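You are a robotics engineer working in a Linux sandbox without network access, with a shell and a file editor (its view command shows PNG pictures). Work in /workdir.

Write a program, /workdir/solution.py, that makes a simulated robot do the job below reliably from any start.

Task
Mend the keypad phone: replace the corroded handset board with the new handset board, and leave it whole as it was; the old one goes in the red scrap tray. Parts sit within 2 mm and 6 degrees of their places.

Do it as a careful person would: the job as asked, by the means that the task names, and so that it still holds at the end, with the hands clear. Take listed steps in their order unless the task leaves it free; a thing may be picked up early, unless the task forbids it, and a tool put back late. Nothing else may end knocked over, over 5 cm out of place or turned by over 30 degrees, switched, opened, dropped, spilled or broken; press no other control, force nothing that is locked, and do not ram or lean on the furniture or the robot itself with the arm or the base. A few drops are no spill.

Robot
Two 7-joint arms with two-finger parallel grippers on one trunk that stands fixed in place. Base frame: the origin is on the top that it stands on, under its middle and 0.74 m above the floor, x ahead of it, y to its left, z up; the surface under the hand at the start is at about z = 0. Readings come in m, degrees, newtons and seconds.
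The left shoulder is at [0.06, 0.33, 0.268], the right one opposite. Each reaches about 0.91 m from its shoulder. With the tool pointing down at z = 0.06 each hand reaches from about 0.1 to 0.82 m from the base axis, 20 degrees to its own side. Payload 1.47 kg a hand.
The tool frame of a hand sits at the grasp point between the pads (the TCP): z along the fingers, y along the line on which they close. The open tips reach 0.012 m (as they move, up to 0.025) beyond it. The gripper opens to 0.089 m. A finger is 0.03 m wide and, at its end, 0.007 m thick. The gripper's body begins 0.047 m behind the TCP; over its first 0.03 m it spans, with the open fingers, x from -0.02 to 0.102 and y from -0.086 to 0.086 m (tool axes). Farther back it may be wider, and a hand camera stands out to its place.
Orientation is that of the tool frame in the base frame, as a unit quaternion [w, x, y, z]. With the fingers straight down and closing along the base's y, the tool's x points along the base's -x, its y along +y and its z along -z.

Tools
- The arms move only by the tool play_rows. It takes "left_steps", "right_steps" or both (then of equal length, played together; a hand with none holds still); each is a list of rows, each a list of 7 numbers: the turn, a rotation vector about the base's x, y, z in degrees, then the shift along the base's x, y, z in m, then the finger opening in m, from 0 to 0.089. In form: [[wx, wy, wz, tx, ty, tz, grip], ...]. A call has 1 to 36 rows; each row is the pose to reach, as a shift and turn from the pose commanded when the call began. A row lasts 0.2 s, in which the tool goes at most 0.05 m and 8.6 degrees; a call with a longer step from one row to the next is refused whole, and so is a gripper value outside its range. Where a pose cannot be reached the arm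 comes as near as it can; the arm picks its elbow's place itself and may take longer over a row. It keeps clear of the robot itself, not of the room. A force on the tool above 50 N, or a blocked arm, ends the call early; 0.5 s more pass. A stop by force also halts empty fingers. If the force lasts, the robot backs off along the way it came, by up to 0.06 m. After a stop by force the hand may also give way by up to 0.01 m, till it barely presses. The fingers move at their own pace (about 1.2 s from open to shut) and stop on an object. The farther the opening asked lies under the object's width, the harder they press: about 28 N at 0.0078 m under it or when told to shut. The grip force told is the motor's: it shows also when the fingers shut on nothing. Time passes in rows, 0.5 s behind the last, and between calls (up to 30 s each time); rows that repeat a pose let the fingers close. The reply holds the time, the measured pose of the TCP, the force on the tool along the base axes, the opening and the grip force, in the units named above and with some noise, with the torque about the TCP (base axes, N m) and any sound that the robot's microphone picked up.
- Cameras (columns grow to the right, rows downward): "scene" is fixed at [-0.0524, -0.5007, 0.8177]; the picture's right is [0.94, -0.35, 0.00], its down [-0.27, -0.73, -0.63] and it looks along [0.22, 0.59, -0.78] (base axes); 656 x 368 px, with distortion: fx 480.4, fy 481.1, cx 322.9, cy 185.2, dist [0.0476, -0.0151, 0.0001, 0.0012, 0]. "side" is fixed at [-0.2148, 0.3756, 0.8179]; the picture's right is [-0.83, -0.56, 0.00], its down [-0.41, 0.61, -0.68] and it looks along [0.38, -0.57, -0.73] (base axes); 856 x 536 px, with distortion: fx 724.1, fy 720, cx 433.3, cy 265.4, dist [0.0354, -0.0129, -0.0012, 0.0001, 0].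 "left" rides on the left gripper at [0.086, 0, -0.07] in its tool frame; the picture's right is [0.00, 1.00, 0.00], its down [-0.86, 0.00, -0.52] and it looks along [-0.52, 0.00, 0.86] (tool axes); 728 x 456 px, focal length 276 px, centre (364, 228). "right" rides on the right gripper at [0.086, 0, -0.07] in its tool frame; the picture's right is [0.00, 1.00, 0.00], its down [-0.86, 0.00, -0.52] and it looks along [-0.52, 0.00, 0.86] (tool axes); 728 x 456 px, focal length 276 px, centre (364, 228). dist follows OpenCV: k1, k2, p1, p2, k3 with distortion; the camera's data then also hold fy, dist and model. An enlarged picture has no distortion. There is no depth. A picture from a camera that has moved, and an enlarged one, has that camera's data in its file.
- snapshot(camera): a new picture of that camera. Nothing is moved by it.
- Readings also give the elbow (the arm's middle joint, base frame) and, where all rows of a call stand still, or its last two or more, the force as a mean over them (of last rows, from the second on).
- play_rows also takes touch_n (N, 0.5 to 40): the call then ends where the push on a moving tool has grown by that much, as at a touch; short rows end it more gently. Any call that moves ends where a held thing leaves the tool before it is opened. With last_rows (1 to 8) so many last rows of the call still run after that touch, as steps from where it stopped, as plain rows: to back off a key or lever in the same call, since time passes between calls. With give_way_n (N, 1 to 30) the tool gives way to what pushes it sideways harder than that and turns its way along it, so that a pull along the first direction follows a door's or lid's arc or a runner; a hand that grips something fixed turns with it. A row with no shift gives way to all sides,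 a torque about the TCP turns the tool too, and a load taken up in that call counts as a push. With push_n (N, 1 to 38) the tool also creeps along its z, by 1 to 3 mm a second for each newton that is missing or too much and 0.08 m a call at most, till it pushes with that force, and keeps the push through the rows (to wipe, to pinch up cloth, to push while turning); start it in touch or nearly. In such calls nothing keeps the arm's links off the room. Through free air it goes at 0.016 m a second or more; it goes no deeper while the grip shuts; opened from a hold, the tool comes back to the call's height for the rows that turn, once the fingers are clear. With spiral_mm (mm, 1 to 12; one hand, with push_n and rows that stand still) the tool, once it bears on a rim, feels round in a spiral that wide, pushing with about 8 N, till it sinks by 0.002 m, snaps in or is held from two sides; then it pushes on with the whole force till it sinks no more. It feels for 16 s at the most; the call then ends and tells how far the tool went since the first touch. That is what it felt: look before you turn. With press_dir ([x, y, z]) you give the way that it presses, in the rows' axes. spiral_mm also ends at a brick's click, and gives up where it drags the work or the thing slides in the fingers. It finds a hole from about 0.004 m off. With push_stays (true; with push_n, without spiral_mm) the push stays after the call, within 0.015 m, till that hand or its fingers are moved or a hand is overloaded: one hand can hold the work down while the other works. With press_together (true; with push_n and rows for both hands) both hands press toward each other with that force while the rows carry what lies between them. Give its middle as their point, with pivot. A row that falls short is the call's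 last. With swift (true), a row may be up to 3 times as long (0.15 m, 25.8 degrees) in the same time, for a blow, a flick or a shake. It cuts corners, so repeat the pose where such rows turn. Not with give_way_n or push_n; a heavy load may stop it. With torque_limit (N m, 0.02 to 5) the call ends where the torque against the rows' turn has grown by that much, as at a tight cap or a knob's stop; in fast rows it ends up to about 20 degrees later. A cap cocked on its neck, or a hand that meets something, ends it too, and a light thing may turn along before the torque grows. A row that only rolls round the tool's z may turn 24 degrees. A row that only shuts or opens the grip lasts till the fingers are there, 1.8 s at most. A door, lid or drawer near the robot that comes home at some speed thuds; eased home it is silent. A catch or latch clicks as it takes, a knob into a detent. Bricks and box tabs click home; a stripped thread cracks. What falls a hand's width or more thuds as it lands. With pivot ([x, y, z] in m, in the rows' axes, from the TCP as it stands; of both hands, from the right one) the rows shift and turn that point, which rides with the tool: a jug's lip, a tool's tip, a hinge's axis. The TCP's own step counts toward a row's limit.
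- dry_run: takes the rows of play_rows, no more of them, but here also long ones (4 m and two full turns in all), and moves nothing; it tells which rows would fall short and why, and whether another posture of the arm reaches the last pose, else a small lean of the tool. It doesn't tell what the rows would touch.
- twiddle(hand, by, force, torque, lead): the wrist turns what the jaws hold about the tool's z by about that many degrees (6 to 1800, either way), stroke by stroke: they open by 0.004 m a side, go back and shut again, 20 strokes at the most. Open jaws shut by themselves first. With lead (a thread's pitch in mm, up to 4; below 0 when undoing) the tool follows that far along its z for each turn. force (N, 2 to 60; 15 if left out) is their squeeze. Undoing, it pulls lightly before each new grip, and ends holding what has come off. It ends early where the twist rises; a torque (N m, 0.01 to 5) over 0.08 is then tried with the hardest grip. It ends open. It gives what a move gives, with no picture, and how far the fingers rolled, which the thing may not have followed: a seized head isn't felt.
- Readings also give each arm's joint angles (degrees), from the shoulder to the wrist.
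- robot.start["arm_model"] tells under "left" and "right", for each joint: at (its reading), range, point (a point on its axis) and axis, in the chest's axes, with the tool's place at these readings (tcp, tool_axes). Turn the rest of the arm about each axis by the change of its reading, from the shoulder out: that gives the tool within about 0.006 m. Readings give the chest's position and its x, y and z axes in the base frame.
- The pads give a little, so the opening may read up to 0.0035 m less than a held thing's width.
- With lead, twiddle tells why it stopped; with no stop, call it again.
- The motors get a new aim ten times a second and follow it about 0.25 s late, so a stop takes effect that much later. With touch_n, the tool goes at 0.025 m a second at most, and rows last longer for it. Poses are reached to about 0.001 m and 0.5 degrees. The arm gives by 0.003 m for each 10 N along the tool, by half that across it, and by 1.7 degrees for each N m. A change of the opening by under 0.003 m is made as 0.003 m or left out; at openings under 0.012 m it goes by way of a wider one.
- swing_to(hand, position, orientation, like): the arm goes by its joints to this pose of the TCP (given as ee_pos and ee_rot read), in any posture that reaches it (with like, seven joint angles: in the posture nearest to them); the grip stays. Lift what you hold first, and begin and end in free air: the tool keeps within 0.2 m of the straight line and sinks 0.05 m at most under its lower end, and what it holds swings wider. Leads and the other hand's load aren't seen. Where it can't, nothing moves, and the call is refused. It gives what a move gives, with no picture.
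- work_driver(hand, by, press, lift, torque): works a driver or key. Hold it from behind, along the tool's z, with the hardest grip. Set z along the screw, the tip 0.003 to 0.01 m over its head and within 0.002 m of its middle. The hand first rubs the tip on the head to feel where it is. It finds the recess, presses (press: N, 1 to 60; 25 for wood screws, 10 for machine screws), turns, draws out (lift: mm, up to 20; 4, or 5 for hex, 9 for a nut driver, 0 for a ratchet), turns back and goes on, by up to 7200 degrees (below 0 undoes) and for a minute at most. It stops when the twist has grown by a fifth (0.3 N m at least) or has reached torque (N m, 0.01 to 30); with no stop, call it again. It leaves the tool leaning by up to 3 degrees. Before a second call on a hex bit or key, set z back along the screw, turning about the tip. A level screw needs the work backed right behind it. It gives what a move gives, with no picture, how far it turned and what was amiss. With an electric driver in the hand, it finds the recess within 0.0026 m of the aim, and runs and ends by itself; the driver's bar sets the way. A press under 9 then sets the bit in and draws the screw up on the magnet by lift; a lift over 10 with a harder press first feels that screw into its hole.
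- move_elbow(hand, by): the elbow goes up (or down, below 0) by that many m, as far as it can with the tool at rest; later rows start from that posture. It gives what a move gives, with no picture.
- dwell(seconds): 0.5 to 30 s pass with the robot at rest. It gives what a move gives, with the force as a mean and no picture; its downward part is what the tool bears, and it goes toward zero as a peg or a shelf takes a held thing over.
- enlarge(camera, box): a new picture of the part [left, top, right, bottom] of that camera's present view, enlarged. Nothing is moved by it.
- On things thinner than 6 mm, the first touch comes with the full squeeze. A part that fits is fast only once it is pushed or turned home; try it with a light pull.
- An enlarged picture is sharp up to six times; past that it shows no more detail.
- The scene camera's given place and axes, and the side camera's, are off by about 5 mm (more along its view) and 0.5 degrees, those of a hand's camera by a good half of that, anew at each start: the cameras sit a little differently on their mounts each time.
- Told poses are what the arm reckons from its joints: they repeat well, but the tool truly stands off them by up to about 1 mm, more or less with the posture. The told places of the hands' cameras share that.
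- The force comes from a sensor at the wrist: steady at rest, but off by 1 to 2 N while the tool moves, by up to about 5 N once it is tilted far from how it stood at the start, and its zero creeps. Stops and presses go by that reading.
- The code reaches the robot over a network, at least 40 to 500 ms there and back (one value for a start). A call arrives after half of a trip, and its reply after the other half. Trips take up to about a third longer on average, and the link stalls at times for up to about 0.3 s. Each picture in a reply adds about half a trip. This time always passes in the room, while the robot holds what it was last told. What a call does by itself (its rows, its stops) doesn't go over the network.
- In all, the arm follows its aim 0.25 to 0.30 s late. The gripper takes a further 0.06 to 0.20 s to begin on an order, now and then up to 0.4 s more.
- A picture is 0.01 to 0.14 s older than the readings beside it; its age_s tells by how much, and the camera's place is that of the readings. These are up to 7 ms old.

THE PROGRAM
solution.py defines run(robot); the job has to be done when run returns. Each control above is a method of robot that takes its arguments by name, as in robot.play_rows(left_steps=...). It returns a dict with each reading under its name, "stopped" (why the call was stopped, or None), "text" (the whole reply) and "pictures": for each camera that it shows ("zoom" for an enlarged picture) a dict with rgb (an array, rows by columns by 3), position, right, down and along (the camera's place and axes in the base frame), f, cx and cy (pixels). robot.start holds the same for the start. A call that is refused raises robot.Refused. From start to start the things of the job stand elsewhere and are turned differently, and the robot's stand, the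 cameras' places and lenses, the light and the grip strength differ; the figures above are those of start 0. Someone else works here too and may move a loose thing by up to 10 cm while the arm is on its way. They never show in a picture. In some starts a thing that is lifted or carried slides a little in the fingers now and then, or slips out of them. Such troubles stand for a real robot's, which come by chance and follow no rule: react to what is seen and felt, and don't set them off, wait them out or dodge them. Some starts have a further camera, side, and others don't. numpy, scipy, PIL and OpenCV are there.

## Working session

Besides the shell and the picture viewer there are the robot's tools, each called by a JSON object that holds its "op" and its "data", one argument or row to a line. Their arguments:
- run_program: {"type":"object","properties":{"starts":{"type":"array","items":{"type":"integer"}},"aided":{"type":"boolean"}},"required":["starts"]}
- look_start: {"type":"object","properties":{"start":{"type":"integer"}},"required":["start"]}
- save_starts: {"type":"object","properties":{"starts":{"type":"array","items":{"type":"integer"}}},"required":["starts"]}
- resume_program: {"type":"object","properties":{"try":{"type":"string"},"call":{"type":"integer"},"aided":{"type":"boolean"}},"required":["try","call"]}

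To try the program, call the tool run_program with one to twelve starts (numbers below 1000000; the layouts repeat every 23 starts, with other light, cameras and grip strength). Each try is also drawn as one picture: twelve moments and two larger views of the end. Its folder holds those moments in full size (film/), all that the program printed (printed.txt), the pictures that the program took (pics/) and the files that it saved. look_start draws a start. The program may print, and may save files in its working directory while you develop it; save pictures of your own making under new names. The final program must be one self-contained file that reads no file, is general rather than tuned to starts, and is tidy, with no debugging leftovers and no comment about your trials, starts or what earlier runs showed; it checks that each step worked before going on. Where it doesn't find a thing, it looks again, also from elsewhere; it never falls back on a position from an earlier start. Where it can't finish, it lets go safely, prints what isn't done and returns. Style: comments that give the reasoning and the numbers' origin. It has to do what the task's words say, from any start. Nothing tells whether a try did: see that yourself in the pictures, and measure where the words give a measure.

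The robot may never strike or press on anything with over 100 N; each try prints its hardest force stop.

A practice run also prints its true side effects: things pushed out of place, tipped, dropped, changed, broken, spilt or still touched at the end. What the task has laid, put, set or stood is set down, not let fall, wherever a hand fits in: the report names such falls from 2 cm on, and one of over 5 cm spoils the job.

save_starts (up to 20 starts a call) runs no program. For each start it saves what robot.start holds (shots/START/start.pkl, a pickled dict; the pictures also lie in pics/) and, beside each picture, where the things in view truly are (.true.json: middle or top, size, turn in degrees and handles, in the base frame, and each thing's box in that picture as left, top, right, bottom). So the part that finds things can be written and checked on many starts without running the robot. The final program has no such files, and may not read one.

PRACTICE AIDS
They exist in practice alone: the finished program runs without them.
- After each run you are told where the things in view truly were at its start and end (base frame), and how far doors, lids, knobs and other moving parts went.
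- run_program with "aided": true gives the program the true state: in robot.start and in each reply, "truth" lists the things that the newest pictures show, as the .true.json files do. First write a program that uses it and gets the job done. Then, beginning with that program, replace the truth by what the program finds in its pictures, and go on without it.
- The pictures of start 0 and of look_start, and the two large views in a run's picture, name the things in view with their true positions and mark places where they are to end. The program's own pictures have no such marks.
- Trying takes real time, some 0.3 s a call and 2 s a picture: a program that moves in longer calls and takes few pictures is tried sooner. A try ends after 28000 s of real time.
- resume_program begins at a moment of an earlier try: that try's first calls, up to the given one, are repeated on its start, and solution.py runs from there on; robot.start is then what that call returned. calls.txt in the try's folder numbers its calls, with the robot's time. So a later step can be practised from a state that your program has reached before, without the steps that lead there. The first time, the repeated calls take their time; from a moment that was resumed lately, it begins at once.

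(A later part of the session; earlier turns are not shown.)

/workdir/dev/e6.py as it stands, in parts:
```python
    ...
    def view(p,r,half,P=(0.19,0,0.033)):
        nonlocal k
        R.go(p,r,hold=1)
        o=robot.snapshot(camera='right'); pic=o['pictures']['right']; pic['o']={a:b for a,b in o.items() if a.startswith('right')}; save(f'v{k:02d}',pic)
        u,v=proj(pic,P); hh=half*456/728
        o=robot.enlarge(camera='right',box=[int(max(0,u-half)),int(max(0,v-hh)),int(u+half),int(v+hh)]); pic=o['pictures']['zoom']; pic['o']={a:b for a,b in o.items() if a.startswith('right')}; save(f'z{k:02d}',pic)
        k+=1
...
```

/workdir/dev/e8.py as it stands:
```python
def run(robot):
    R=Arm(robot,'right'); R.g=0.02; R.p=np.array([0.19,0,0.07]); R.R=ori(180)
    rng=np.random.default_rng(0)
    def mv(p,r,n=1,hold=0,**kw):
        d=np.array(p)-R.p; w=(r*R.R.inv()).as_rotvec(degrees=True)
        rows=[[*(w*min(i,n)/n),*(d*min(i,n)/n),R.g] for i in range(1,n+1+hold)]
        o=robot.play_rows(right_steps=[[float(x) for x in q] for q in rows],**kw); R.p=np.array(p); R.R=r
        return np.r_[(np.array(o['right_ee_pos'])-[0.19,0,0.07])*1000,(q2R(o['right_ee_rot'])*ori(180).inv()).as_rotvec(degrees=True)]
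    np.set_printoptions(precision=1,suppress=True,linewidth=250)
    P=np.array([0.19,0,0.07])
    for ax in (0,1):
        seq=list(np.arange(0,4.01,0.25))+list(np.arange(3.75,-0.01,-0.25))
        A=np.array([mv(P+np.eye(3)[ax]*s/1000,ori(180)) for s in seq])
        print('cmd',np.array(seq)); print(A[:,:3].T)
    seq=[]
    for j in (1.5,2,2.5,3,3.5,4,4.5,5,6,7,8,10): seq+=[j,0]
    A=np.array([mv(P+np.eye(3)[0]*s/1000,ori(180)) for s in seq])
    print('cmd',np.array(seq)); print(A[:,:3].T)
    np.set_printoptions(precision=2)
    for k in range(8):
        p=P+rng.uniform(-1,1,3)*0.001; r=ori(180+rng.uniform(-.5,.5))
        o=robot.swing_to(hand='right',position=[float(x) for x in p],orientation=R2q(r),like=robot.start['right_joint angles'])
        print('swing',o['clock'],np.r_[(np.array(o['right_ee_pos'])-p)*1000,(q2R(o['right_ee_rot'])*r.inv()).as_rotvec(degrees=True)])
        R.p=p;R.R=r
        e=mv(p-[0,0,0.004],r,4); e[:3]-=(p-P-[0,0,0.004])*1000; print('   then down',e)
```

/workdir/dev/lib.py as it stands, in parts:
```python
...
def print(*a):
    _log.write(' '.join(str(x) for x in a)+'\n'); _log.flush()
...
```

```bash
cd /workdir; cat > dev/vis.py <<'E'
import numpy as np, cv2, pickle
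from scipy.spatial.transform import Rotation
from scipy.optimize import least_squares
MM=1e-3
def pose(x=0.,y=0.,z=0.,yaw=0.,pitch=0.,roll=0.):
    T=np.eye(4); T[:3,:3]=Rotation.from_euler('ZYX',[yaw,pitch,roll],degrees=True).as_matrix(); T[:3,3]=x,y,z; return T
def unpose(T): return np.r_[T[:3,3],Rotation.from_matrix(T[:3,:3]).as_euler('ZYX',degrees=True)]
def small(v): return pose(*(np.asarray(v[:3])*MM),*v[3:6])
inv=np.linalg.inv
def carry(T,P): return np.asarray(P)@T[:3,:3].T+T[:3,3]
def tool_of(o):
    w,x,y,z=o['right_ee_rot']; T=np.eye(4); T[:3,:3]=Rotation.from_quat([x,y,z,w]).as_matrix(); T[:3,3]=o['right_ee_pos']; return T
class View:
    def __init__(s,pic,fix=np.eye(4)):
        s.rgb=cv2.GaussianBlur(pic['rgb'].astype(np.float32),(0,0),0.8); s.f=pic['f']; s.c=np.array([pic['cx'],pic['cy']])-0.5
        s.told=np.eye(4); s.told[:3,:3]=Rotation.from_matrix(np.c_[pic['right'],pic['down'],pic['along']]).as_matrix(); s.told[:3,3]=pic['position']
        s.cam=s.told@fix; s.o=pic.get('o')
    def project(s,P,cam=None):
        Q=carry(inv(s.cam if cam is None else cam),P); return s.c+s.f*Q[...,:2]/Q[...,2:]
    def sample(s,P):
        uv=s.project(P).astype(np.float32); sh=uv.shape[:-1]; uv=uv.reshape(-1,sh[-1],2)
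        return cv2.remap(s.rgb,uv,None,cv2.INTER_LINEAR,borderMode=cv2.BORDER_CONSTANT,borderValue=(np.nan,)*3).reshape(*sh,3)
    def back(s,uv,z):
        r=np.concatenate([(np.asarray(uv,float)-s.c)/s.f,np.ones(np.shape(uv)[:-1]+(1,))],-1)@s.cam[:3,:3].T
        return s.cam[:3,3]+r*((z-s.cam[2,3])/r[...,2:])
def light(c): return c.mean(-1)
def dark(c): return -c.mean(-1)
def red(c): return c[...,0]-c[...,1]
def green(c): return c[...,1]-np.maximum(c[...,0],c[...,2])
def amber(c): return c[...,0]-c[...,2]
def olive(c): return np.maximum(c[...,0],c[...,1])-c[...,2]
def find_edge(view,T,a,b,tint,reach,wall):
    a,b=np.array(a)*MM,np.array(b)*MM; L=np.linalg.norm(b-a); t=(b-a)/L; n=np.array([t[1],-t[0],0])
    if wall and (carry(inv(T),view.cam[:3,3])-a)@n>0: return None
    k=max(4,int(L/0.002)); P=a+np.outer((np.arange(k)+.5)/k,b-a)
    s=np.linspace(-1,1,61)*(reach+0.3)*MM
    G=P[:,None,None]+np.linspace(-.4,.4,5)[None,:,None,None]*(L/k)*t+s[None,None,:,None]*n
    pr=tint(view.sample(carry(T,G))).mean(1)
    w=max(1,int(round(0.25*MM/(s[1]-s[0])))); d=pr[:,:-2*w]-pr[:,2*w:]; s=s[w:-w]
    ok=np.isfinite(d).all(1); d=np.nan_to_num(d); pk=d.max(1); i=d.argmax(1)
    wt=np.clip(d-0.6*pk[:,None],0,None)*(np.abs(s[None]-s[i][:,None])<0.5*MM)
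    off=(wt*s).sum(1)/(wt.sum(1)+1e-9); ok&=(pk>6)&(i>0)&(i<len(s)-1)
    Q=P+off[:,None]*n; uv=view.project(carry(T,Q)); tt=view.project(carry(T,Q+t*MM))-uv
    nn=np.c_[tt[:,1],-tt[:,0]]/np.linalg.norm(tt,axis=1)[:,None]
    return P[ok],uv[ok],nn[ok],np.tile(n,(ok.sum(),1)),k
def find_spot(view,T,p,size,tint,reach):
    p=np.array(p)*MM; h=(size/2+reach+0.3)*MM; g=np.linspace(-h,h,61); X,Y=np.meshgrid(g,g,indexing='ij')
    v=tint(view.sample(carry(T,p+np.stack([X,Y,0*X],-1))))
    if not np.isfinite(v).all(): return None
    core=np.hypot(X,Y)<size*.5*MM+min(reach,size*.3)*MM
    lo,hi=np.percentile(v[core],10),np.percentile(v[core],96)
    lo=min(lo,np.percentile(v,35))
    if hi-lo<12: return None
    m=(v>(lo+hi)/2).astype(np.uint8); n,lab,st,ce=cv2.connectedComponentsWithStats(m)
    best=None; px=(g[1]-g[0])/MM
    for i in range(1,n):
        x,y,w,hh,a=st[i]
        if x==0 or y==0 or x+w==61 or y+hh==61 or not 0.45*size<max(w,hh)*px<1.4*size: continue
        o=np.array([ce[i][1]-30,ce[i][0]-30,0])*px*MM
        if best is None or np.linalg.norm(o)<np.linalg.norm(best): best=o
    if best is None: return None
    return p,view.project(carry(T,p+best))
def load(f): return pickle.load(open(f,'rb'))
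def rectify(view,T,hx,hy,z,res,grid=0):
    xs=np.arange(hx,-hx,-res); ys=np.arange(hy,-hy,-res); X,Y=np.meshgrid(xs,ys,indexing='ij')
    im=np.nan_to_num(view.sample(carry(T,np.stack([X,Y,X*0+z],-1)*MM))).astype(np.uint8)[:,:,::-1].copy()
    if grid:
        for x in np.arange(-(hx//grid)*grid,hx,grid):
            r=min(int(round((hx-x)/res)),len(xs)-1); im[r,::5]=(0,255,255); cv2.putText(im,f'{x:.0f}',(0,r),0,0.35,(255,255,0))
        for y in np.arange(-(hy//grid)*grid,hy,grid):
            c=min(int(round((hy-y)/res)),len(ys)-1); im[::5,c]=(0,255,255); cv2.putText(im,f'{y:.0f}',(c,10),0,0.35,(255,255,0))
    return im
E
cat > dev/cal.py <<'E'
import sys; sys.path.insert(0,'/workdir/dev')
from vis import *
np.set_printoptions(precision=2,suppress=True,linewidth=200)
Z=7
# inside is on the left of a->b (seen from above)
E0=[((-52,-24,Z),(52,-24,Z)),((57,-19,Z),(57,19,Z)),((52,24,Z),(-52,24,Z)),((-57,19,Z),(-57,-19,Z))]
def obs(v,T,reach,edges):
    out=[]
    for j,(a,b) in enumerate(edges):
        r=find_edge(v,T,a,b,red,reach,True)
        if r is not None and len(r[0]): out.append((j,)+r[:4])
    return out
def calib(views,edges,free_dims=False,tilt=True,reaches=(6,3,1,0.6),verbose=False):
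    x=np.zeros(12+len(edges)); T0=pose(0.19,0,0.026)
    for reach in reaches:
        for v in views: v.cam=v.told@small(x[:6])
        O=[obs(v,T0@small(x[6:12]),reach,edges) for v in views]
        def f(x,split=False):
            r=[]; T=T0@small(x[6:12])
            for v,ob in zip(views,O):
                cam=v.told@small(x[:6]); rr=[((v.project(carry(T,P+n3*x[12+j]*MM),cam)-uv)*nn).sum(1)*np.linalg.norm(carry(T,P)-cam[:3,3],axis=1)/v.f/MM for j,P,uv,nn,n3 in ob]
                r.append(np.concatenate(rr))
            if split: return r
            return np.concatenate(r+[x[:3]*0.05,x[3:6]*0.3,x[10:12]*(0.1 if tilt else 100),x[12:]*(0.05 if free_dims else 100)])
        x=least_squares(f,x,loss='soft_l1',f_scale=0.1).x
    for v in views: v.cam=v.told@small(x[:6])
    return x,[float(np.sqrt(np.mean(np.clip(r,-.5,.5)**2)).round(2)) for r in f(x,True)]
if __name__=='__main__':
  for s in range(4):
    V=[View(load(f'/workdir/runs/008_start{s}/z{k:02d}.pkl')) for k in range(11)]
    print(s,'mount',unpose(inv(tool_of(V[0].o))@V[0].told)*[1e3,1e3,1e3,1,1,1])
    x,r=calib(V,E0,True); print('  all',x,r)
    pickle.dump(x,open(f'/workdir/dev/cal{s}.pkl','wb'))
    for idx in ([0,1,3,5,6],[1,2,4,6],[1,3,5],[0,6,2,4]):
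        x,r=calib([V[i] for i in idx],E0); print('  ',idx,x[:12],r)
E
python3 dev/cal.py
```

```text
Traceback (most recent call last):
  File "/workdir/dev/cal.py", line 31, in <module>
    print(s,'mount',unpose(inv(tool_of(V[0].o))@V[0].told)*[1e3,1e3,1e3,1,1,1])
                               ~~~~~~~^^^^^^^^
  File "/workdir/dev/vis.py", line 12, in tool_of
    w,x,y,z=o['right_ee_rot']; T=np.eye(4); T[:3,:3]=Rotation.from_quat([x,y,z,w]).as_matrix(); T[:3,3]=o['right_ee_pos']; return T
            ~^^^^^^^^^^^^^^^^
KeyError: 'right_ee_rot'
```

```bash
cd /workdir; python3 - <<'E'
import sys; sys.path.insert(0,'dev')
from vis import *
np.set_printoptions(precision=3,suppress=True,linewidth=200)
print(load('runs/008_start0/v00.pkl')['o'])
A=[]
for s in range(25):
    st=load(f'shots/{s}/start.pkl'); v=View(st['pictures']['right'])
    M=inv(tool_of(st))@v.told; A.append(np.r_[M[:3,3]*1000,M[:3,:3].T.ravel()])
A=np.array(A); print(A.mean(0)); print(A.std(0)); print(np.degrees(np.arctan2(-A[:,9],A[:,11])).mean())
E
sed -i "/print(s,'mount'/d" dev/cal.py; python3 dev/cal.py
```

```text
{}
[ 86.178   0.011 -70.3    -0.      1.      0.     -0.856  -0.     -0.517  -0.517  -0.      0.856]
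[0.457 0.404 0.138 0.001 0.    0.001 0.001 0.001 0.001 0.001 0.001 0.001]
31.130087833094045Traceback (most recent call last):
  File "/workdir/dev/cal.py", line 31, in <module>
    x,r=calib(V,E0,True); print('  all',x,r)
        ~~~~~^^^^^^^^^^^
  File "/workdir/dev/cal.py", line 25, in calib
    x=least_squares(f,x,loss='soft_l1',f_scale=0.1).x
      ~~~~~~~~~~~~~^^^^^^^^^^^^^^^^^^^^^^^^^^^^^^^^
    return func(*args, **kwargs)
    vector_fun = VectorFunction(
        fun_wrapped,
    ...<6 lines>...
        workers=workers
    )
    self._update_fun()
    ~~~~~~~~~~~~~~~~^^
    self.f = self.fun_wrapped(xp_copy(self.x))
             ~~~~~~~~~~~~~~~~^^^^^^^^^^^^^^^^^
    return np.atleast_1d(self.fun(x))
                         ~~~~~~~~^^^
    return self.f(x, *self.args, **self.kwargs)
           ~~~~~~^^^^^^^^^^^^^^^^^^^^^^^^^^^^^^
  File "/workdir/dev/cal.py", line 22, in f
    r.append(np.concatenate(rr))
             ~~~~~~~~~~~~~~^^^^
ValueError: need at least one array to concatenate
```

```bash
cd /workdir; python3 - <<'E'
import sys; sys.path.insert(0,'dev')
from cal import *
V=[View(load(f'/workdir/runs/008_start0/z{k:02d}.pkl')) for k in range(11)]
T0=pose(0.19,0,0.026)
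for v in V: print([(j,len(P)) for j,P,*_ in obs(v,T0,6,E0)], v.cam[:3,3])
v=V[0]
print(v.sample(np.array([[[0.19,0,0.033],[0.19,0.02,0.033]]])))
E
```

```text
[(0, 52), (2, 52), (3, 19)] [0.28 0.   0.24]
[(0, 52), (2, 52), (3, 19)] [ 0.27 -0.    0.18]
[(2, 52), (3, 19)] [ 0.25 -0.06  0.18]
[(1, 19), (2, 52), (3, 19)] [ 0.19 -0.09  0.18]
[(0, 52), (3, 19)] [0.25 0.06 0.18]
[(0, 52), (1, 19), (3, 19)] [0.19 0.09 0.18]
[(0, 52), (2, 52), (3, 19)] [0.26 0.   0.15]
[(0, 52), (3, 19)] [0.26 0.04 0.18]
[(2, 52), (3, 19)] [ 0.26 -0.04  0.18]
[(0, 52), (1, 19), (2, 52), (3, 19)] [ 0.2  -0.    0.21]
[(0, 52), (2, 52), (3, 19)] [0.32 0.   0.15]
[[[154.28  59.16  56.19]
  [160.39  66.91  64.8 ]]]
```

```bash
cd /workdir; sed -i 's/r.append(np.concatenate(rr))/r.append(np.concatenate(rr+[[0]]))/; s/reaches=(6,3,1,0.6)/reaches=(6,3,2)/' dev/cal.py; python3 dev/cal.py
```

```text
  all [ -5.02   4.86  -3.79  -0.15   0.33  -0.01  -0.78  20.33 -13.28   0.26  -0.14 -12.58   0.    -0.43   0.34   0.  ] [0.02, 0.04, 0.0, 0.0, 0.0, 0.0, 0.03, 0.0, 0.05, 0.06, 0.05]
   [0, 1, 3, 5, 6] [-0.79 -0.33 -0.75  0.03  0.13 -0.11 -0.24  0.43 -1.62  0.03 -0.   -0.25] [0.1, 0.09, 0.23, 0.13, 0.06]
   [1, 2, 4, 6] [-1.03  0.09 -1.54  0.32  0.21 -0.18  0.06  0.47 -0.33 -0.21  0.1   0.24] [0.06, 0.05, 0.06, 0.06]
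   [1, 3, 5] [-0.87 -0.8  -0.73  0.09  0.14 -0.17 -0.26  0.47 -2.08 -0.01 -0.01 -0.45] [0.13, 0.16, 0.09]
   [0, 6, 2, 4] [-1.12  0.8  -1.37 -0.59  0.35  0.04 -0.    0.36 -0.39  0.69 -0.06  0.34] [0.07, 0.07, 0.07, 0.05]
  all [-0.53 -1.79  4.78 -0.17 -0.29  0.43  0.19 -0.8  -0.56  0.02 -0.03  0.01  0.06 -0.64  0.08  0.47] [0.04, 0.06, 0.03, 0.07, 0.05, 0.11, 0.06, 0.06, 0.05, 0.06, 0.06]
   [0, 1, 3, 5, 6] [-0.89  0.75  0.09 -0.48 -0.16  0.34 -0.35 -0.77  4.94  0.35 -0.01  0.01] [0.07, 0.08, 0.11, 0.12, 0.05]
   [1, 2, 4, 6] [-0.79  0.75  0.78 -0.41 -0.17  0.41 -0.18 -0.84  4.48  0.29 -0.04 -0.07] [0.05, 0.03, 0.03, 0.05]
   [1, 3, 5] [-0.36  0.23  0.42 -0.2  -0.34  0.29 -0.35 -0.76  4.32  0.01  0.02 -0.01] [0.1, 0.08, 0.11]
   [0, 6, 2, 4] [-0.73  0.89  0.94 -0.41 -0.18  0.48 -0.2  -0.87  4.34  0.28 -0.08  0.04] [0.04, 0.05, 0.03, 0.03]
  all [ 1.77  3.01 -0.28 -0.18  0.09 -0.16  0.81 -0.29  2.33 -0.02  0.08  0.06  0.19  0.    0.11 -0.46] [0.03, 0.06, 0.03, 0.04, 0.05, 0.05, 0.05, 0.03, 0.03, 0.07, 0.05]
   [0, 1, 3, 5, 6] [ 1.68  3.11  0.21 -0.25  0.12 -0.12  0.48 -0.29  2.44  0.07  0.09  0.  ] [0.1, 0.09, 0.08, 0.15, 0.03]
   [1, 2, 4, 6] [ 1.78  0.82  4.51 -0.07  0.16 -0.05  0.67 -0.52 -2.34 -0.08  0.02  0.  ] [0.07, 0.04, 0.05, 0.04]
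   [1, 3, 5] [ 1.77  3.7   0.57 -0.04  0.06  0.17  0.5  -0.25  1.79 -0.15  0.08 -0.25] [0.11, 0.04, 0.09]
   [0, 6, 2, 4] [ 1.94 -0.08  6.19 -0.34  0.15 -0.03  0.69 -0.59 -4.23  0.15 -0.01  0.19] [0.08, 0.05, 0.04, 0.04]
  all [  2.26   1.07  -0.38  -0.26  -0.01  -0.21 -13.89  -0.14  -0.03   0.06   0.01   0.55  -0.1   -0.     0.2    2.45] [0.1, 0.14, 0.1, 0.09, 0.09, 0.03, 0.12, 0.08, 0.11, 0.1, 0.09]
   [0, 1, 3, 5, 6] [ 1.72  0.7   0.65 -0.59  0.08 -0.17  0.23  0.29 -0.97  0.4  -0.01 -0.56] [0.06, 0.08, 0.1, 0.06, 0.05]
   [1, 2, 4, 6] [ 1.5   1.21  0.77 -0.77  0.11 -0.01  0.3   0.49 -0.91  0.57 -0.09 -0.23] [0.05, 0.04, 0.04, 0.04]
   [1, 3, 5] [ 2.34  0.82  0.92 -0.09 -0.15 -0.07  0.22  0.32 -1.36 -0.13 -0.01 -0.84] [0.09, 0.08, 0.05]
   [0, 6, 2, 4] [ 1.8   1.14  0.25 -0.09 -0.08 -0.13  0.33  0.55 -0.33 -0.14 -0.   -0.05] [0.04, 0.03, 0.02, 0.02]
```

```bash
cd /workdir; python3 - <<'E'
import cv2,numpy as np
a=[cv2.imread(f'runs/008_start{s}/{n}.png') for s,n in ((0,'f89'),(0,'f50'),(0,'f20'),(2,'v01'))]
g=lambda i:(255*(i/255.)**0.55).astype(np.uint8)
cv2.imwrite('pics/m.png',np.vstack([np.hstack([g(a[0]),g(a[1])]),np.hstack([g(a[2]),g(a[3])])]))
E
```

```text
(no output)
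```

View /workdir/pics/m.png

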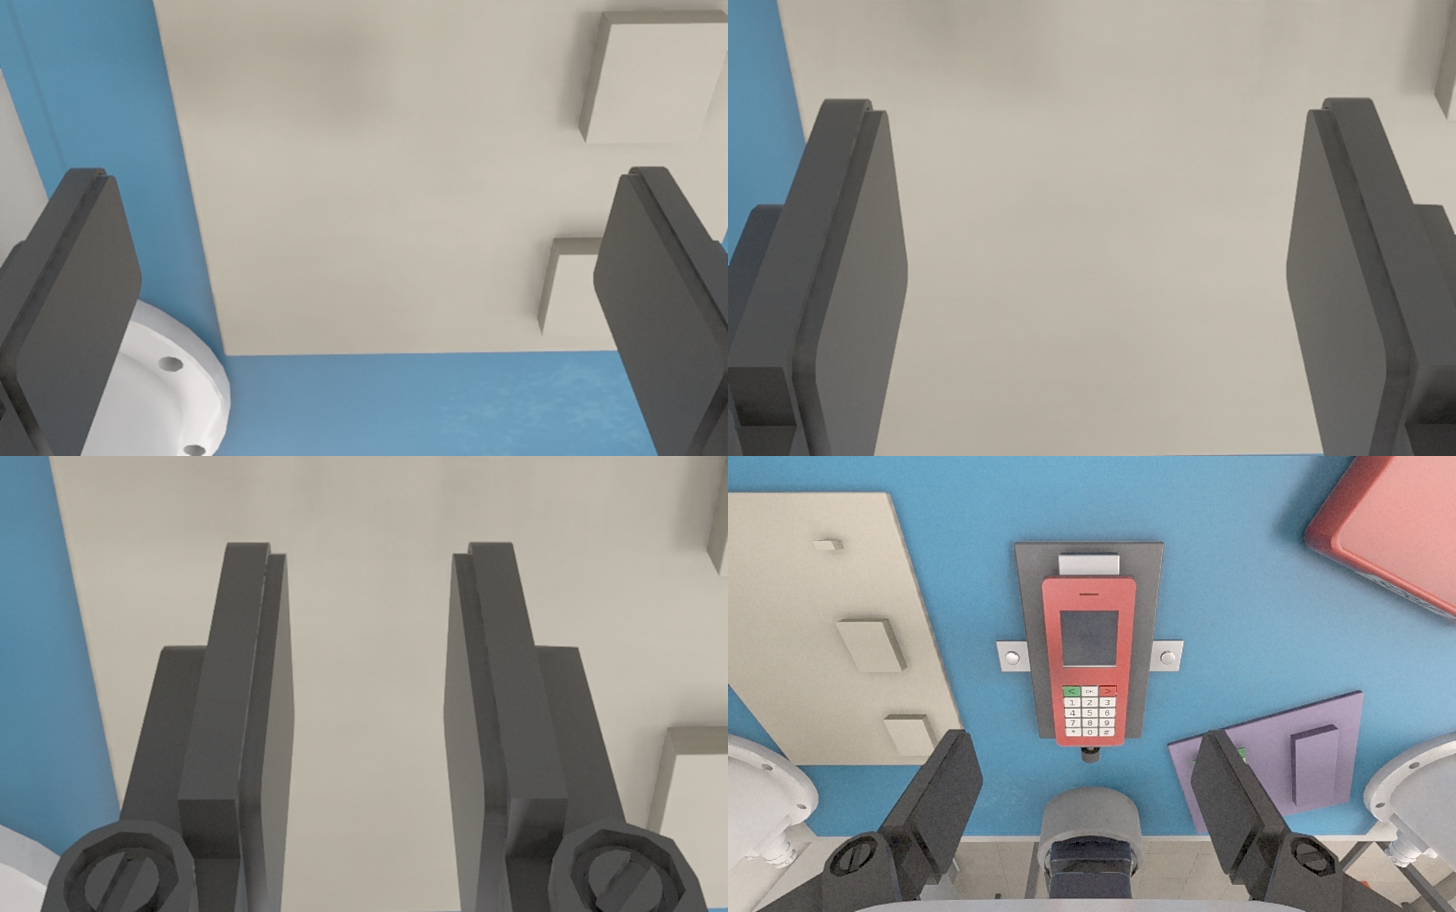

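```bash
cd /workdir; python3 - <<'E'
import re
s=open('dev/vis.py').read()
s=s.replace("def find_edge(view,T,a,b,tint,reach,wall):\n    a,b=np.array(a)*MM,np.array(b)*MM; L=np.linalg.norm(b-a); t=(b-a)/L; n=np.array([t[1],-t[0],0])",
"def find_edge(view,T,a,b,tint,reach,wall,n=None):\n    a,b=np.array(a)*MM,np.array(b)*MM; L=np.linalg.norm(b-a); t=(b-a)/L; n=np.array([t[1],-t[0],0]) if n is None else np.array(n,float)")
open('dev/vis.py','w').write(s)
E
cat > dev/cal2.py <<'E'
import sys; sys.path.insert(0,'/workdir/dev')
from vis import *
np.set_printoptions(precision=2,suppress=True,linewidth=200)
MOUNT=np.eye(4); a=np.radians(31.13); MOUNT[:3,:3]=np.c_[[0,1,0],[-np.cos(a),0,-np.sin(a)],[-np.sin(a),0,np.cos(a)]]; MOUNT[:3,3]=0.0862,0,-0.0703
def tip(w): return 0.012+np.sqrt(0.055**2-(w/2-0.008985)**2)-0.042039
def fedges(w):
    h=w*500; z=tip(w)*1000; E=[]
    for s in (1,-1):
        E+=[(0,(16,s*(h+7),z-4),(16,s*(h+7),z-17),(0,s,0)),
            (1,(15,s*(h+3),z-1),(15,s*(h+6),z-1),(.7071,0,.7071)),
            (2,(10,s*h,z-1),(-10,s*h,z-1),(0,-s,0)),
            (3,(-15,s*h,z-7),(-15,s*h,z-30),(0,-s,0))]
    return E
def darkv(c): return -c.max(-1)
def fobs(v,w,reach):
    T=v.told@inv(MOUNT); out=[]
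    for j,a,b,n in fedges(w):
        r=find_edge(v,T,a,b,darkv,reach,False,n)
        if len(r[0]): out.append((j,)+r[:4])
    return out
def res(v,cam,T,ob,off):
    return np.concatenate([((v.project(carry(T,P+n3*off[j]*MM),cam)-uv)*nn).sum(1)*np.linalg.norm(carry(T,P)-cam[:3,3],axis=1)/v.f/MM for j,P,uv,nn,n3 in ob]+[[0]])
if __name__=='__main__':
  for s in range(4):
    V=[(View(load(f'/workdir/runs/008_start{s}/f{int(g*1000)}.pkl')),w) for g,w in ((0.089,0.0887),(0.05,0.05),(0.02,0.02))]
    x=np.zeros(12)
    for reach in (5,2.5,1.5):
        for v,w in V: v.cam=v.told@small(x[:6])
        O=[fobs(v,w+dw*MM,reach) for (v,w),dw in zip(V,(0,0,0))]
        def f(x,split=False):
            r=[res(v,v.told@small(x[:6]),v.told@inv(MOUNT),ob,x[6:10]+np.array([1,0,-1,-1])*dw/2) for (v,w),ob,dw in zip(V,O,(0,x[10],x[11]))]
            if split: return r
            return np.concatenate(r+[x[:3]*0.01,x[3:6]*0.1,x[6:10]*[0.05,2,.05,.05],x[10:]*0.5])
        x=least_squares(f,x,loss='soft_l1',f_scale=0.05).x
    print(s,x,[(len(r),float(np.sqrt(np.mean(np.clip(r,-.5,.5)**2)).round(3))) for r in f(x,True)])
    pickle.dump(x[:6],open(f'/workdir/dev/cal{s}.pkl','wb'))
    if s==2:
        v=View(load(f'/workdir/runs/008_start{s}/z06.pkl'),small(x[:6]))
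        cv2.imwrite('/workdir/pics/m.png',cv2.rotate(rectify(v,pose(0.19,0,0.026),62,28,7,0.1,5),cv2.ROTATE_90_COUNTERCLOCKWISE))
E
python3 dev/cal2.py
```

```text
0 [-0.86  0.06 -3.59  0.12  0.1  -0.44  0.38 -0.02 -0.44 -0.5  -0.62 -0.78] [(63, 0.05), (59, 0.018), (61, 0.022)]
1 [-0.18 -2.47  4.   -0.16 -0.4   0.06  0.24 -0.05 -0.3  -0.37 -0.49 -0.57] [(55, 0.045), (52, 0.017), (55, 0.022)]
2 [ 1.71  0.86  1.96 -0.18  0.14 -0.5   0.36 -0.03 -0.4  -0.46 -0.6  -0.74] [(60, 0.053), (57, 0.069), (61, 0.02)]
3 [ 2.01  0.78 -0.3  -0.16 -0.12 -0.36  0.29 -0.03 -0.31 -0.37 -0.51 -0.62] [(61, 0.041), (59, 0.025), (61, 0.021)]
```

View /workdir/pics/m.png

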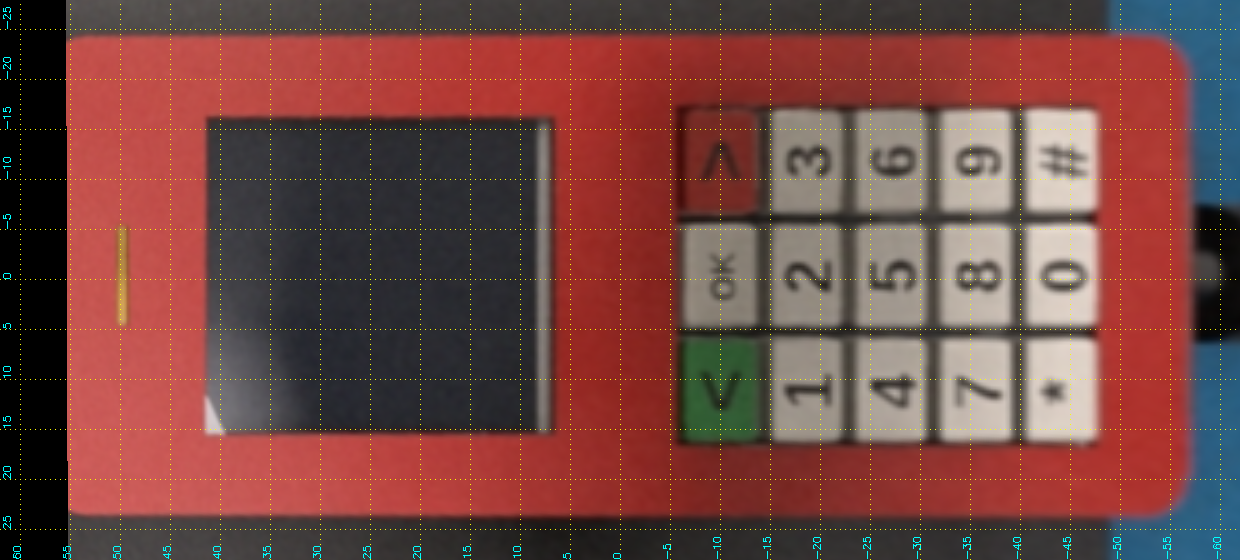

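```bash
cd /workdir; cat > dev/cal3.py <<'E'
import sys; sys.path.insert(0,'/workdir/dev')
from cal2 import *
from scipy.sparse import lil_matrix
Z=7
CE=[((-52,-24,Z),(52,-24,Z)),((57,-19,Z),(57,19,Z)),((52,24,Z),(-52,24,Z)),((-57,19,Z),(-57,-19,Z)),
    ((41.3,14,Z),(41.3,-14,Z)),((6.7,-14,Z),(6.7,14,Z)),((8,15.8,Z),(40,15.8,Z)),((40,-15.8,Z),(8,-15.8,Z)),((-5.8,15,Z),(-5.8,-4,Z))]
GL=[(-18.8-8.5*r,y,8) for r in range(4) for y in (11.3,0,-11.3)]
def cobs(v,T,reach):
    out=[]
    for j,(a,b) in enumerate(CE):
        r=find_edge(v,T,a,b,red,reach,True)
        if r is not None and len(r[0]): out.append((j,)+r[:4])
    return out
D=[]
for s in range(4):
    F=[(View(load(f'/workdir/runs/008_start{s}/f{int(g*1000)}.pkl')),w) for g,w in ((0.089,0.0887),(0.05,0.05),(0.02,0.02))]
    V=[View(load(f'/workdir/runs/008_start{s}/z{k:02d}.pkl')) for k in range(11)]
    D.append((F,V))
NS=4+len(CE)+len(GL)*2+1
x=np.zeros(NS+4*14)
for s in range(4): x[NS+14*s:NS+14*s+6]=load(f'/workdir/dev/cal{s}.pkl')
T0=pose(0.19,0,0.026)
for reach in (3,1.5):
    OB=[]
    for s,(F,V) in enumerate(D):
        y=x[NS+14*s:]; T=T0@small(y[6:12])
        for v in V+[f[0] for f in F]: v.cam=v.told@small(y[:6])
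        OB.append(([fobs(v,w,1.5) for v,w in F],[cobs(v,T,reach) for v in V],[[(j,r) for j,g in enumerate(GL) if (r:=find_spot(v,T,g,4.6,dark,1.2)) is not None] for v in V]))
    def f(x,split=False):
        R=[]; gl=np.array(GL)+np.c_[x[4+len(CE):NS-1].reshape(-1,2),np.full(12,x[NS-1])]
        for s,((F,V),(fo,co,so)) in enumerate(zip(D,OB)):
            y=x[NS+14*s:]; T=T0@small(y[6:12]); K=small(y[:6])
            r=[2*res(v,v.told@K,v.told@inv(MOUNT),ob,x[:4]+np.array([1,0,-1,-1])*dw/2) for (v,w),ob,dw in zip(F,fo,(0,y[12],y[13]))]
            r+=[res(v,v.told@K,T,ob,x[4:]) for v,ob in zip(V,co)]
            r+=[2*((v.project(carry(T,gl[[j for j,_ in ob]]*MM),v.told@K)-np.array([q[1] for _,q in ob]))*0.17/v.f/MM).ravel() if ob else np.zeros(1) for v,ob in zip(V,so)]
            if split: print(s,y[:14],'\n   ',np.array([np.sqrt(np.mean(np.clip(q,-.5,.5)**2)) for q in r]),[len(o) for o in so])
            R+=r+[y[10:12]*1,y[12:14]*0.3]
        return np.concatenate(R+[x[:4]*[.05,.05,.05,.05],[(x[0]*0+x[4+1]-x[4+3])*20,(x[4]-x[6])*20,x[1]*0+0],x[4:NS]*0.05,[10*np.mean([x[NS+14*s+8] for s in range(4)])]])
    x=least_squares(f,x,loss='soft_l1',f_scale=0.1,max_nfev=25).x
f(x,True); print('finger',x[:4]); print('cover',x[4:4+len(CE)]); print((np.array(GL)[:,:2]+x[4+len(CE):NS-1].reshape(-1,2)).T, x[NS-1])
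for s in range(4): pickle.dump(x[NS+14*s:NS+14*s+6],open(f'/workdir/dev/calj{s}.pkl','wb'))
E
time python3 dev/cal3.py
```

```text
0 [-0.99  0.86 -3.22  0.17  0.19 -0.09 -0.28  0.5   0.54 -0.07  0.01  0.12 -0.39 -0.43] 
    [0.15 0.08 0.07 0.15 0.08 0.09 0.14 0.06 0.11 0.08 0.33 0.29 0.07 0.07 0.19 0.18 0.2  0.18 0.09 0.08 0.15 0.38 0.36 0.11 0.15] [12, 11, 12, 11, 12, 11, 12, 12, 12, 12, 7]
1 [-0.36 -1.82  4.13 -0.19 -0.33  0.36 -0.34 -0.83 -0.17  0.02  0.02  0.07 -0.45 -0.45] 
    [0.16 0.05 0.05 0.07 0.06 0.05 0.08 0.06 0.12 0.08 0.14 0.08 0.07 0.07 0.1  0.07 0.03 0.2  0.09 0.17 0.18 0.25 0.17 0.15 0.22] [12, 12, 12, 12, 12, 12, 12, 12, 12, 12, 8]
2 [ 1.71  1.69  2.19 -0.22  0.12 -0.13  0.44 -0.33 -0.32  0.04  0.1   0.14 -0.41 -0.44] 
    [0.14 0.08 0.05 0.05 0.09 0.15 0.07 0.07 0.16 0.05 0.07 0.07 0.08 0.15 0.06 0.13 0.31 0.17 0.13 0.33 0.09 0.1  0.14 0.11 0.26] [11, 12, 11, 11, 12, 11, 12, 12, 12, 12, 7]
3 [ 1.83  1.2  -0.34 -0.1  -0.   -0.18  0.23  0.35 -0.06 -0.09  0.1  -0.07 -0.34 -0.44] 
    [0.18 0.11 0.1  0.11 0.12 0.12 0.14 0.07 0.13 0.07 0.1  0.04 0.1  0.11 0.12 0.2  0.27 0.24 0.16 0.23 0.11 0.13 0.14 0.15 0.1 ] [12, 12, 12, 12, 12, 12, 12, 12, 12, 12, 11]
finger [ 0.13 -0.09 -0.22 -0.28]
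cover [ 0.11  0.02  0.11  0.02  0.41 -0.73 -0.15 -0.08  0.42]
[[-18.88 -18.75 -18.74 -27.08 -27.01 -27.18 -34.96 -35.47 -35.42 -42.84 -43.86 -43.87]
 [ 11.41   0.06 -11.58  11.26   0.08 -11.25  11.37   0.05 -11.44  11.51   0.06 -11.31]] -0.11706062663862234
real	0m22.294s
user	0m26.443s
sys	0m0.276s
```

```bash
cd /workdir; ls; ls dev runs; cat dev/lib.py; cat dev/mk.sh dev/last.sh dev/mont.py
```

```text
dev
pics
runs
shots
solution.py
start0
dev:
cal.py
cal0.pkl
cal1.pkl
cal2.pkl
cal2.py
cal3.pkl
cal3.py
calj0.pkl
calj1.pkl
calj2.pkl
calj3.pkl
e1.py
e2.py
e3.py
e4.py
e5.py
e6.py
e7.py
e8.py
kin.py
last.sh
lib.py
mk.sh
mont.py
rect.py
vis.py

runs:
003_start0
004_start0
005_start0
006_start0
007_start0
008_start0
008_start1
008_start2
008_start3
009_start0
010_start0
import numpy as np, cv2, pickle
from scipy.spatial.transform import Rotation as Rot
def q2R(q): return Rot.from_quat([q[1],q[2],q[3],q[0]])
def R2q(r):
    x,y,z,w=r.as_quat(); return [float(w),float(x),float(y),float(z)]
DOWN=q2R([0,0,1,0])
def ori(yaw=0,pitch=0,roll=0):
    return Rot.from_euler('z',yaw,degrees=True)*Rot.from_euler('y',pitch,degrees=True)*Rot.from_euler('x',roll,degrees=True)*DOWN
class Arm:
    def __init__(s,robot,side):
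        s.r=robot; s.side=side; st=robot.start; s.last=st
        s.p=np.array(st[side+'_ee_pos']); s.R=q2R(st[side+'_ee_rot']); s.g=min(0.089,st[side+'_grip_width'])
    def show(s,o,tag=''):
        k=s.side
        print(tag,k,'t',o['clock'],'p',o[k+'_ee_pos'],'q',o[k+'_ee_rot'],'F',o[k+'_contact_force'],'T',o[k+'_torque'],'w',o[k+'_grip_width'],o[k+'_finger_force'],'J',o[k+'_joint angles'],'stop',o['stopped'])
        extra=[l for l in o['text'].split('\n') if not l.startswith(('left_','right_','clock','chest'))]
        if extra: print('    ',extra)
    def sync(s,o):
        s.p=np.array(o[s.side+'_ee_pos']); s.R=q2R(o[s.side+'_ee_rot'])
    def go(s,p=None,R=None,g=None,step=0.03,ang=7,hold=0,tag='',**kw):
        p=s.p.copy() if p is None else np.array(p,float); R=s.R if R is None else R
        if g is not None: s.g=g
        d=p-s.p; w=(R*s.R.inv()).as_rotvec(degrees=True)
        n=int(max(1,np.ceil(np.linalg.norm(d)/step),np.ceil(np.linalg.norm(w)/ang)))
        if n+hold>36:
            s.go(s.p+d/2,Rot.from_rotvec(w/2,degrees=True)*s.R,step=step,ang=ang,tag=tag,**kw)
            return s.go(p,R,step=step,ang=ang,hold=hold,tag=tag,**kw)
        rows=[[*(w*min(i,n)/n),*(d*min(i,n)/n),s.g] for i in range(1,n+1+hold)]
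        o=s.r.play_rows(**{s.side+'_steps':[[float(x) for x in r] for r in rows]},**kw)
        s.last=o; s.show(o,tag)
        if o['stopped']: s.sync(o)
        else: s.p=p; s.R=R
        return o
    def by(s,d,**kw): return s.go(s.p+np.array(d),**kw)
def save(name,pic):
    cv2.imwrite(name+'.png',pic['rgb'][:,:,::-1])
    pickle.dump(pic,open(name+'.pkl','wb'))
def zoom(robot,cam,box,name):
    o=robot.enlarge(camera=cam,box=[int(b) for b in box]); save(name,o['pictures']['zoom']); return o['pictures']['zoom']
def snap(robot,cam,name):
    o=robot.snapshot(camera=cam); save(name,o['pictures'][cam]); return o['pictures'][cam]
def proj(pic,P):
    d=np.asarray(P,float)-np.array(pic['position'])
    z=d@np.array(pic['along'])
    return np.stack([pic['cx']+pic['f']*(d@np.array(pic['right']))/z, pic['cy']+pic.get('fy',pic['f'])*(d@np.array(pic['down']))/z],-1)
def zoom_at(robot,cam,pic,P,half,name):
    u,v=proj(pic,P); H,W=pic['rgb'].shape[:2]
    hh=half*H/W
    return zoom(robot,cam,[max(0,u-half),max(0,v-hh),min(W,u+half),min(H,v+hh)],name)
def tip(w): return 0.012+np.sqrt(0.055**2-(w/2-0.008985)**2)-0.042039
def truth(o,names=('cover','keypad','display','capsule','handset')):
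    t=o.get('truth')
    if not t: return
    for x in (t['things'] if isinstance(t,dict) else t):
        if any(n in x['name'] for n in names) and 'rest' not in x['name']: print('   T',{k:v for k,v in x.items() if k!='box'})
def look(robot,name,targets=(),cam='right'):
    o=robot.snapshot(camera=cam); p=o['pictures'][cam]; save(name,p); truth(o)
    for i,(P,half) in enumerate(targets): zoom_at(robot,cam,p,P,half,f'{name}_{i}')
    return p
_log=open('log.txt','w')
def print(*a):
    _log.write(' '.join(str(x) for x in a)+'\n'); _log.flush()
def _show(s,o,tag=''):
    k=s.side
    if not tag and not o['stopped']: return
    e=(q2R(o[k+'_ee_rot'])*ori(180).inv()).as_rotvec(degrees=True).round(2).tolist()
    print(tag,o['clock'],o[k+'_ee_pos'],e,'F',o[k+'_contact_force'],'T',o[k+'_torque'],'w',o[k+'_grip_width'],o[k+'_finger_force'],(o['stopped'] or '')[:60])
    extra=[l for l in o['text'].split('\n') if not l.startswith(('left_','right_','clock','chest','stopped')) and 'joints allow' not in l]
    if extra: print('    ',extra)
Arm.show=_show
def truth(o,names=('cover','keypad','display','capsule','handset')):
    t=o.get('truth')
    if not t: return
    print('  T',' | '.join(f"{x['name'][:9]} {x['centre']} {x['yaw']} {x['tilt']}" for x in (t['things'] if isinstance(t,dict) else t) if any(n in x['name'] for n in names) and 'rest' not in x['name']))
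#!/bin/bash
cat /workdir/dev/lib.py "$1" > /workdir/solution.py
#!/bin/bash
ls -d /workdir/runs/* | tail -1
import sys,cv2,numpy as np
# usage: mont.py out cols [-r] [-s scale] files...
a=sys.argv[1:]; out=a.pop(0); cols=int(a.pop(0)); rot=False; sc=1
while a[0].startswith('-'):
    o=a.pop(0)
    if o=='-r': rot=True
    if o=='-s': sc=float(a.pop(0))
ims=[]
for f in a:
    im=cv2.imread(f)
    if im is None: print('missing',f); continue
    if rot: im=im[::-1,::-1].copy()
    if sc!=1: im=cv2.resize(im,None,fx=sc,fy=sc,interpolation=cv2.INTER_AREA if sc<1 else cv2.INTER_CUBIC)
    cv2.putText(im,'/'.join(f.split('/')[-2:]),(4,14),0,0.45,(0,255,255),1); ims.append(im)
h=max(i.shape[0] for i in ims); w=max(i.shape[1] for i in ims)
rows=(len(ims)+cols-1)//cols
M=np.zeros((rows*h,cols*w,3),np.uint8)
for k,i in enumerate(ims): M[k//cols*h:k//cols*h+i.shape[0],k%cols*w:k%cols*w+i.shape[1]]=i
cv2.imwrite(out,M)
```

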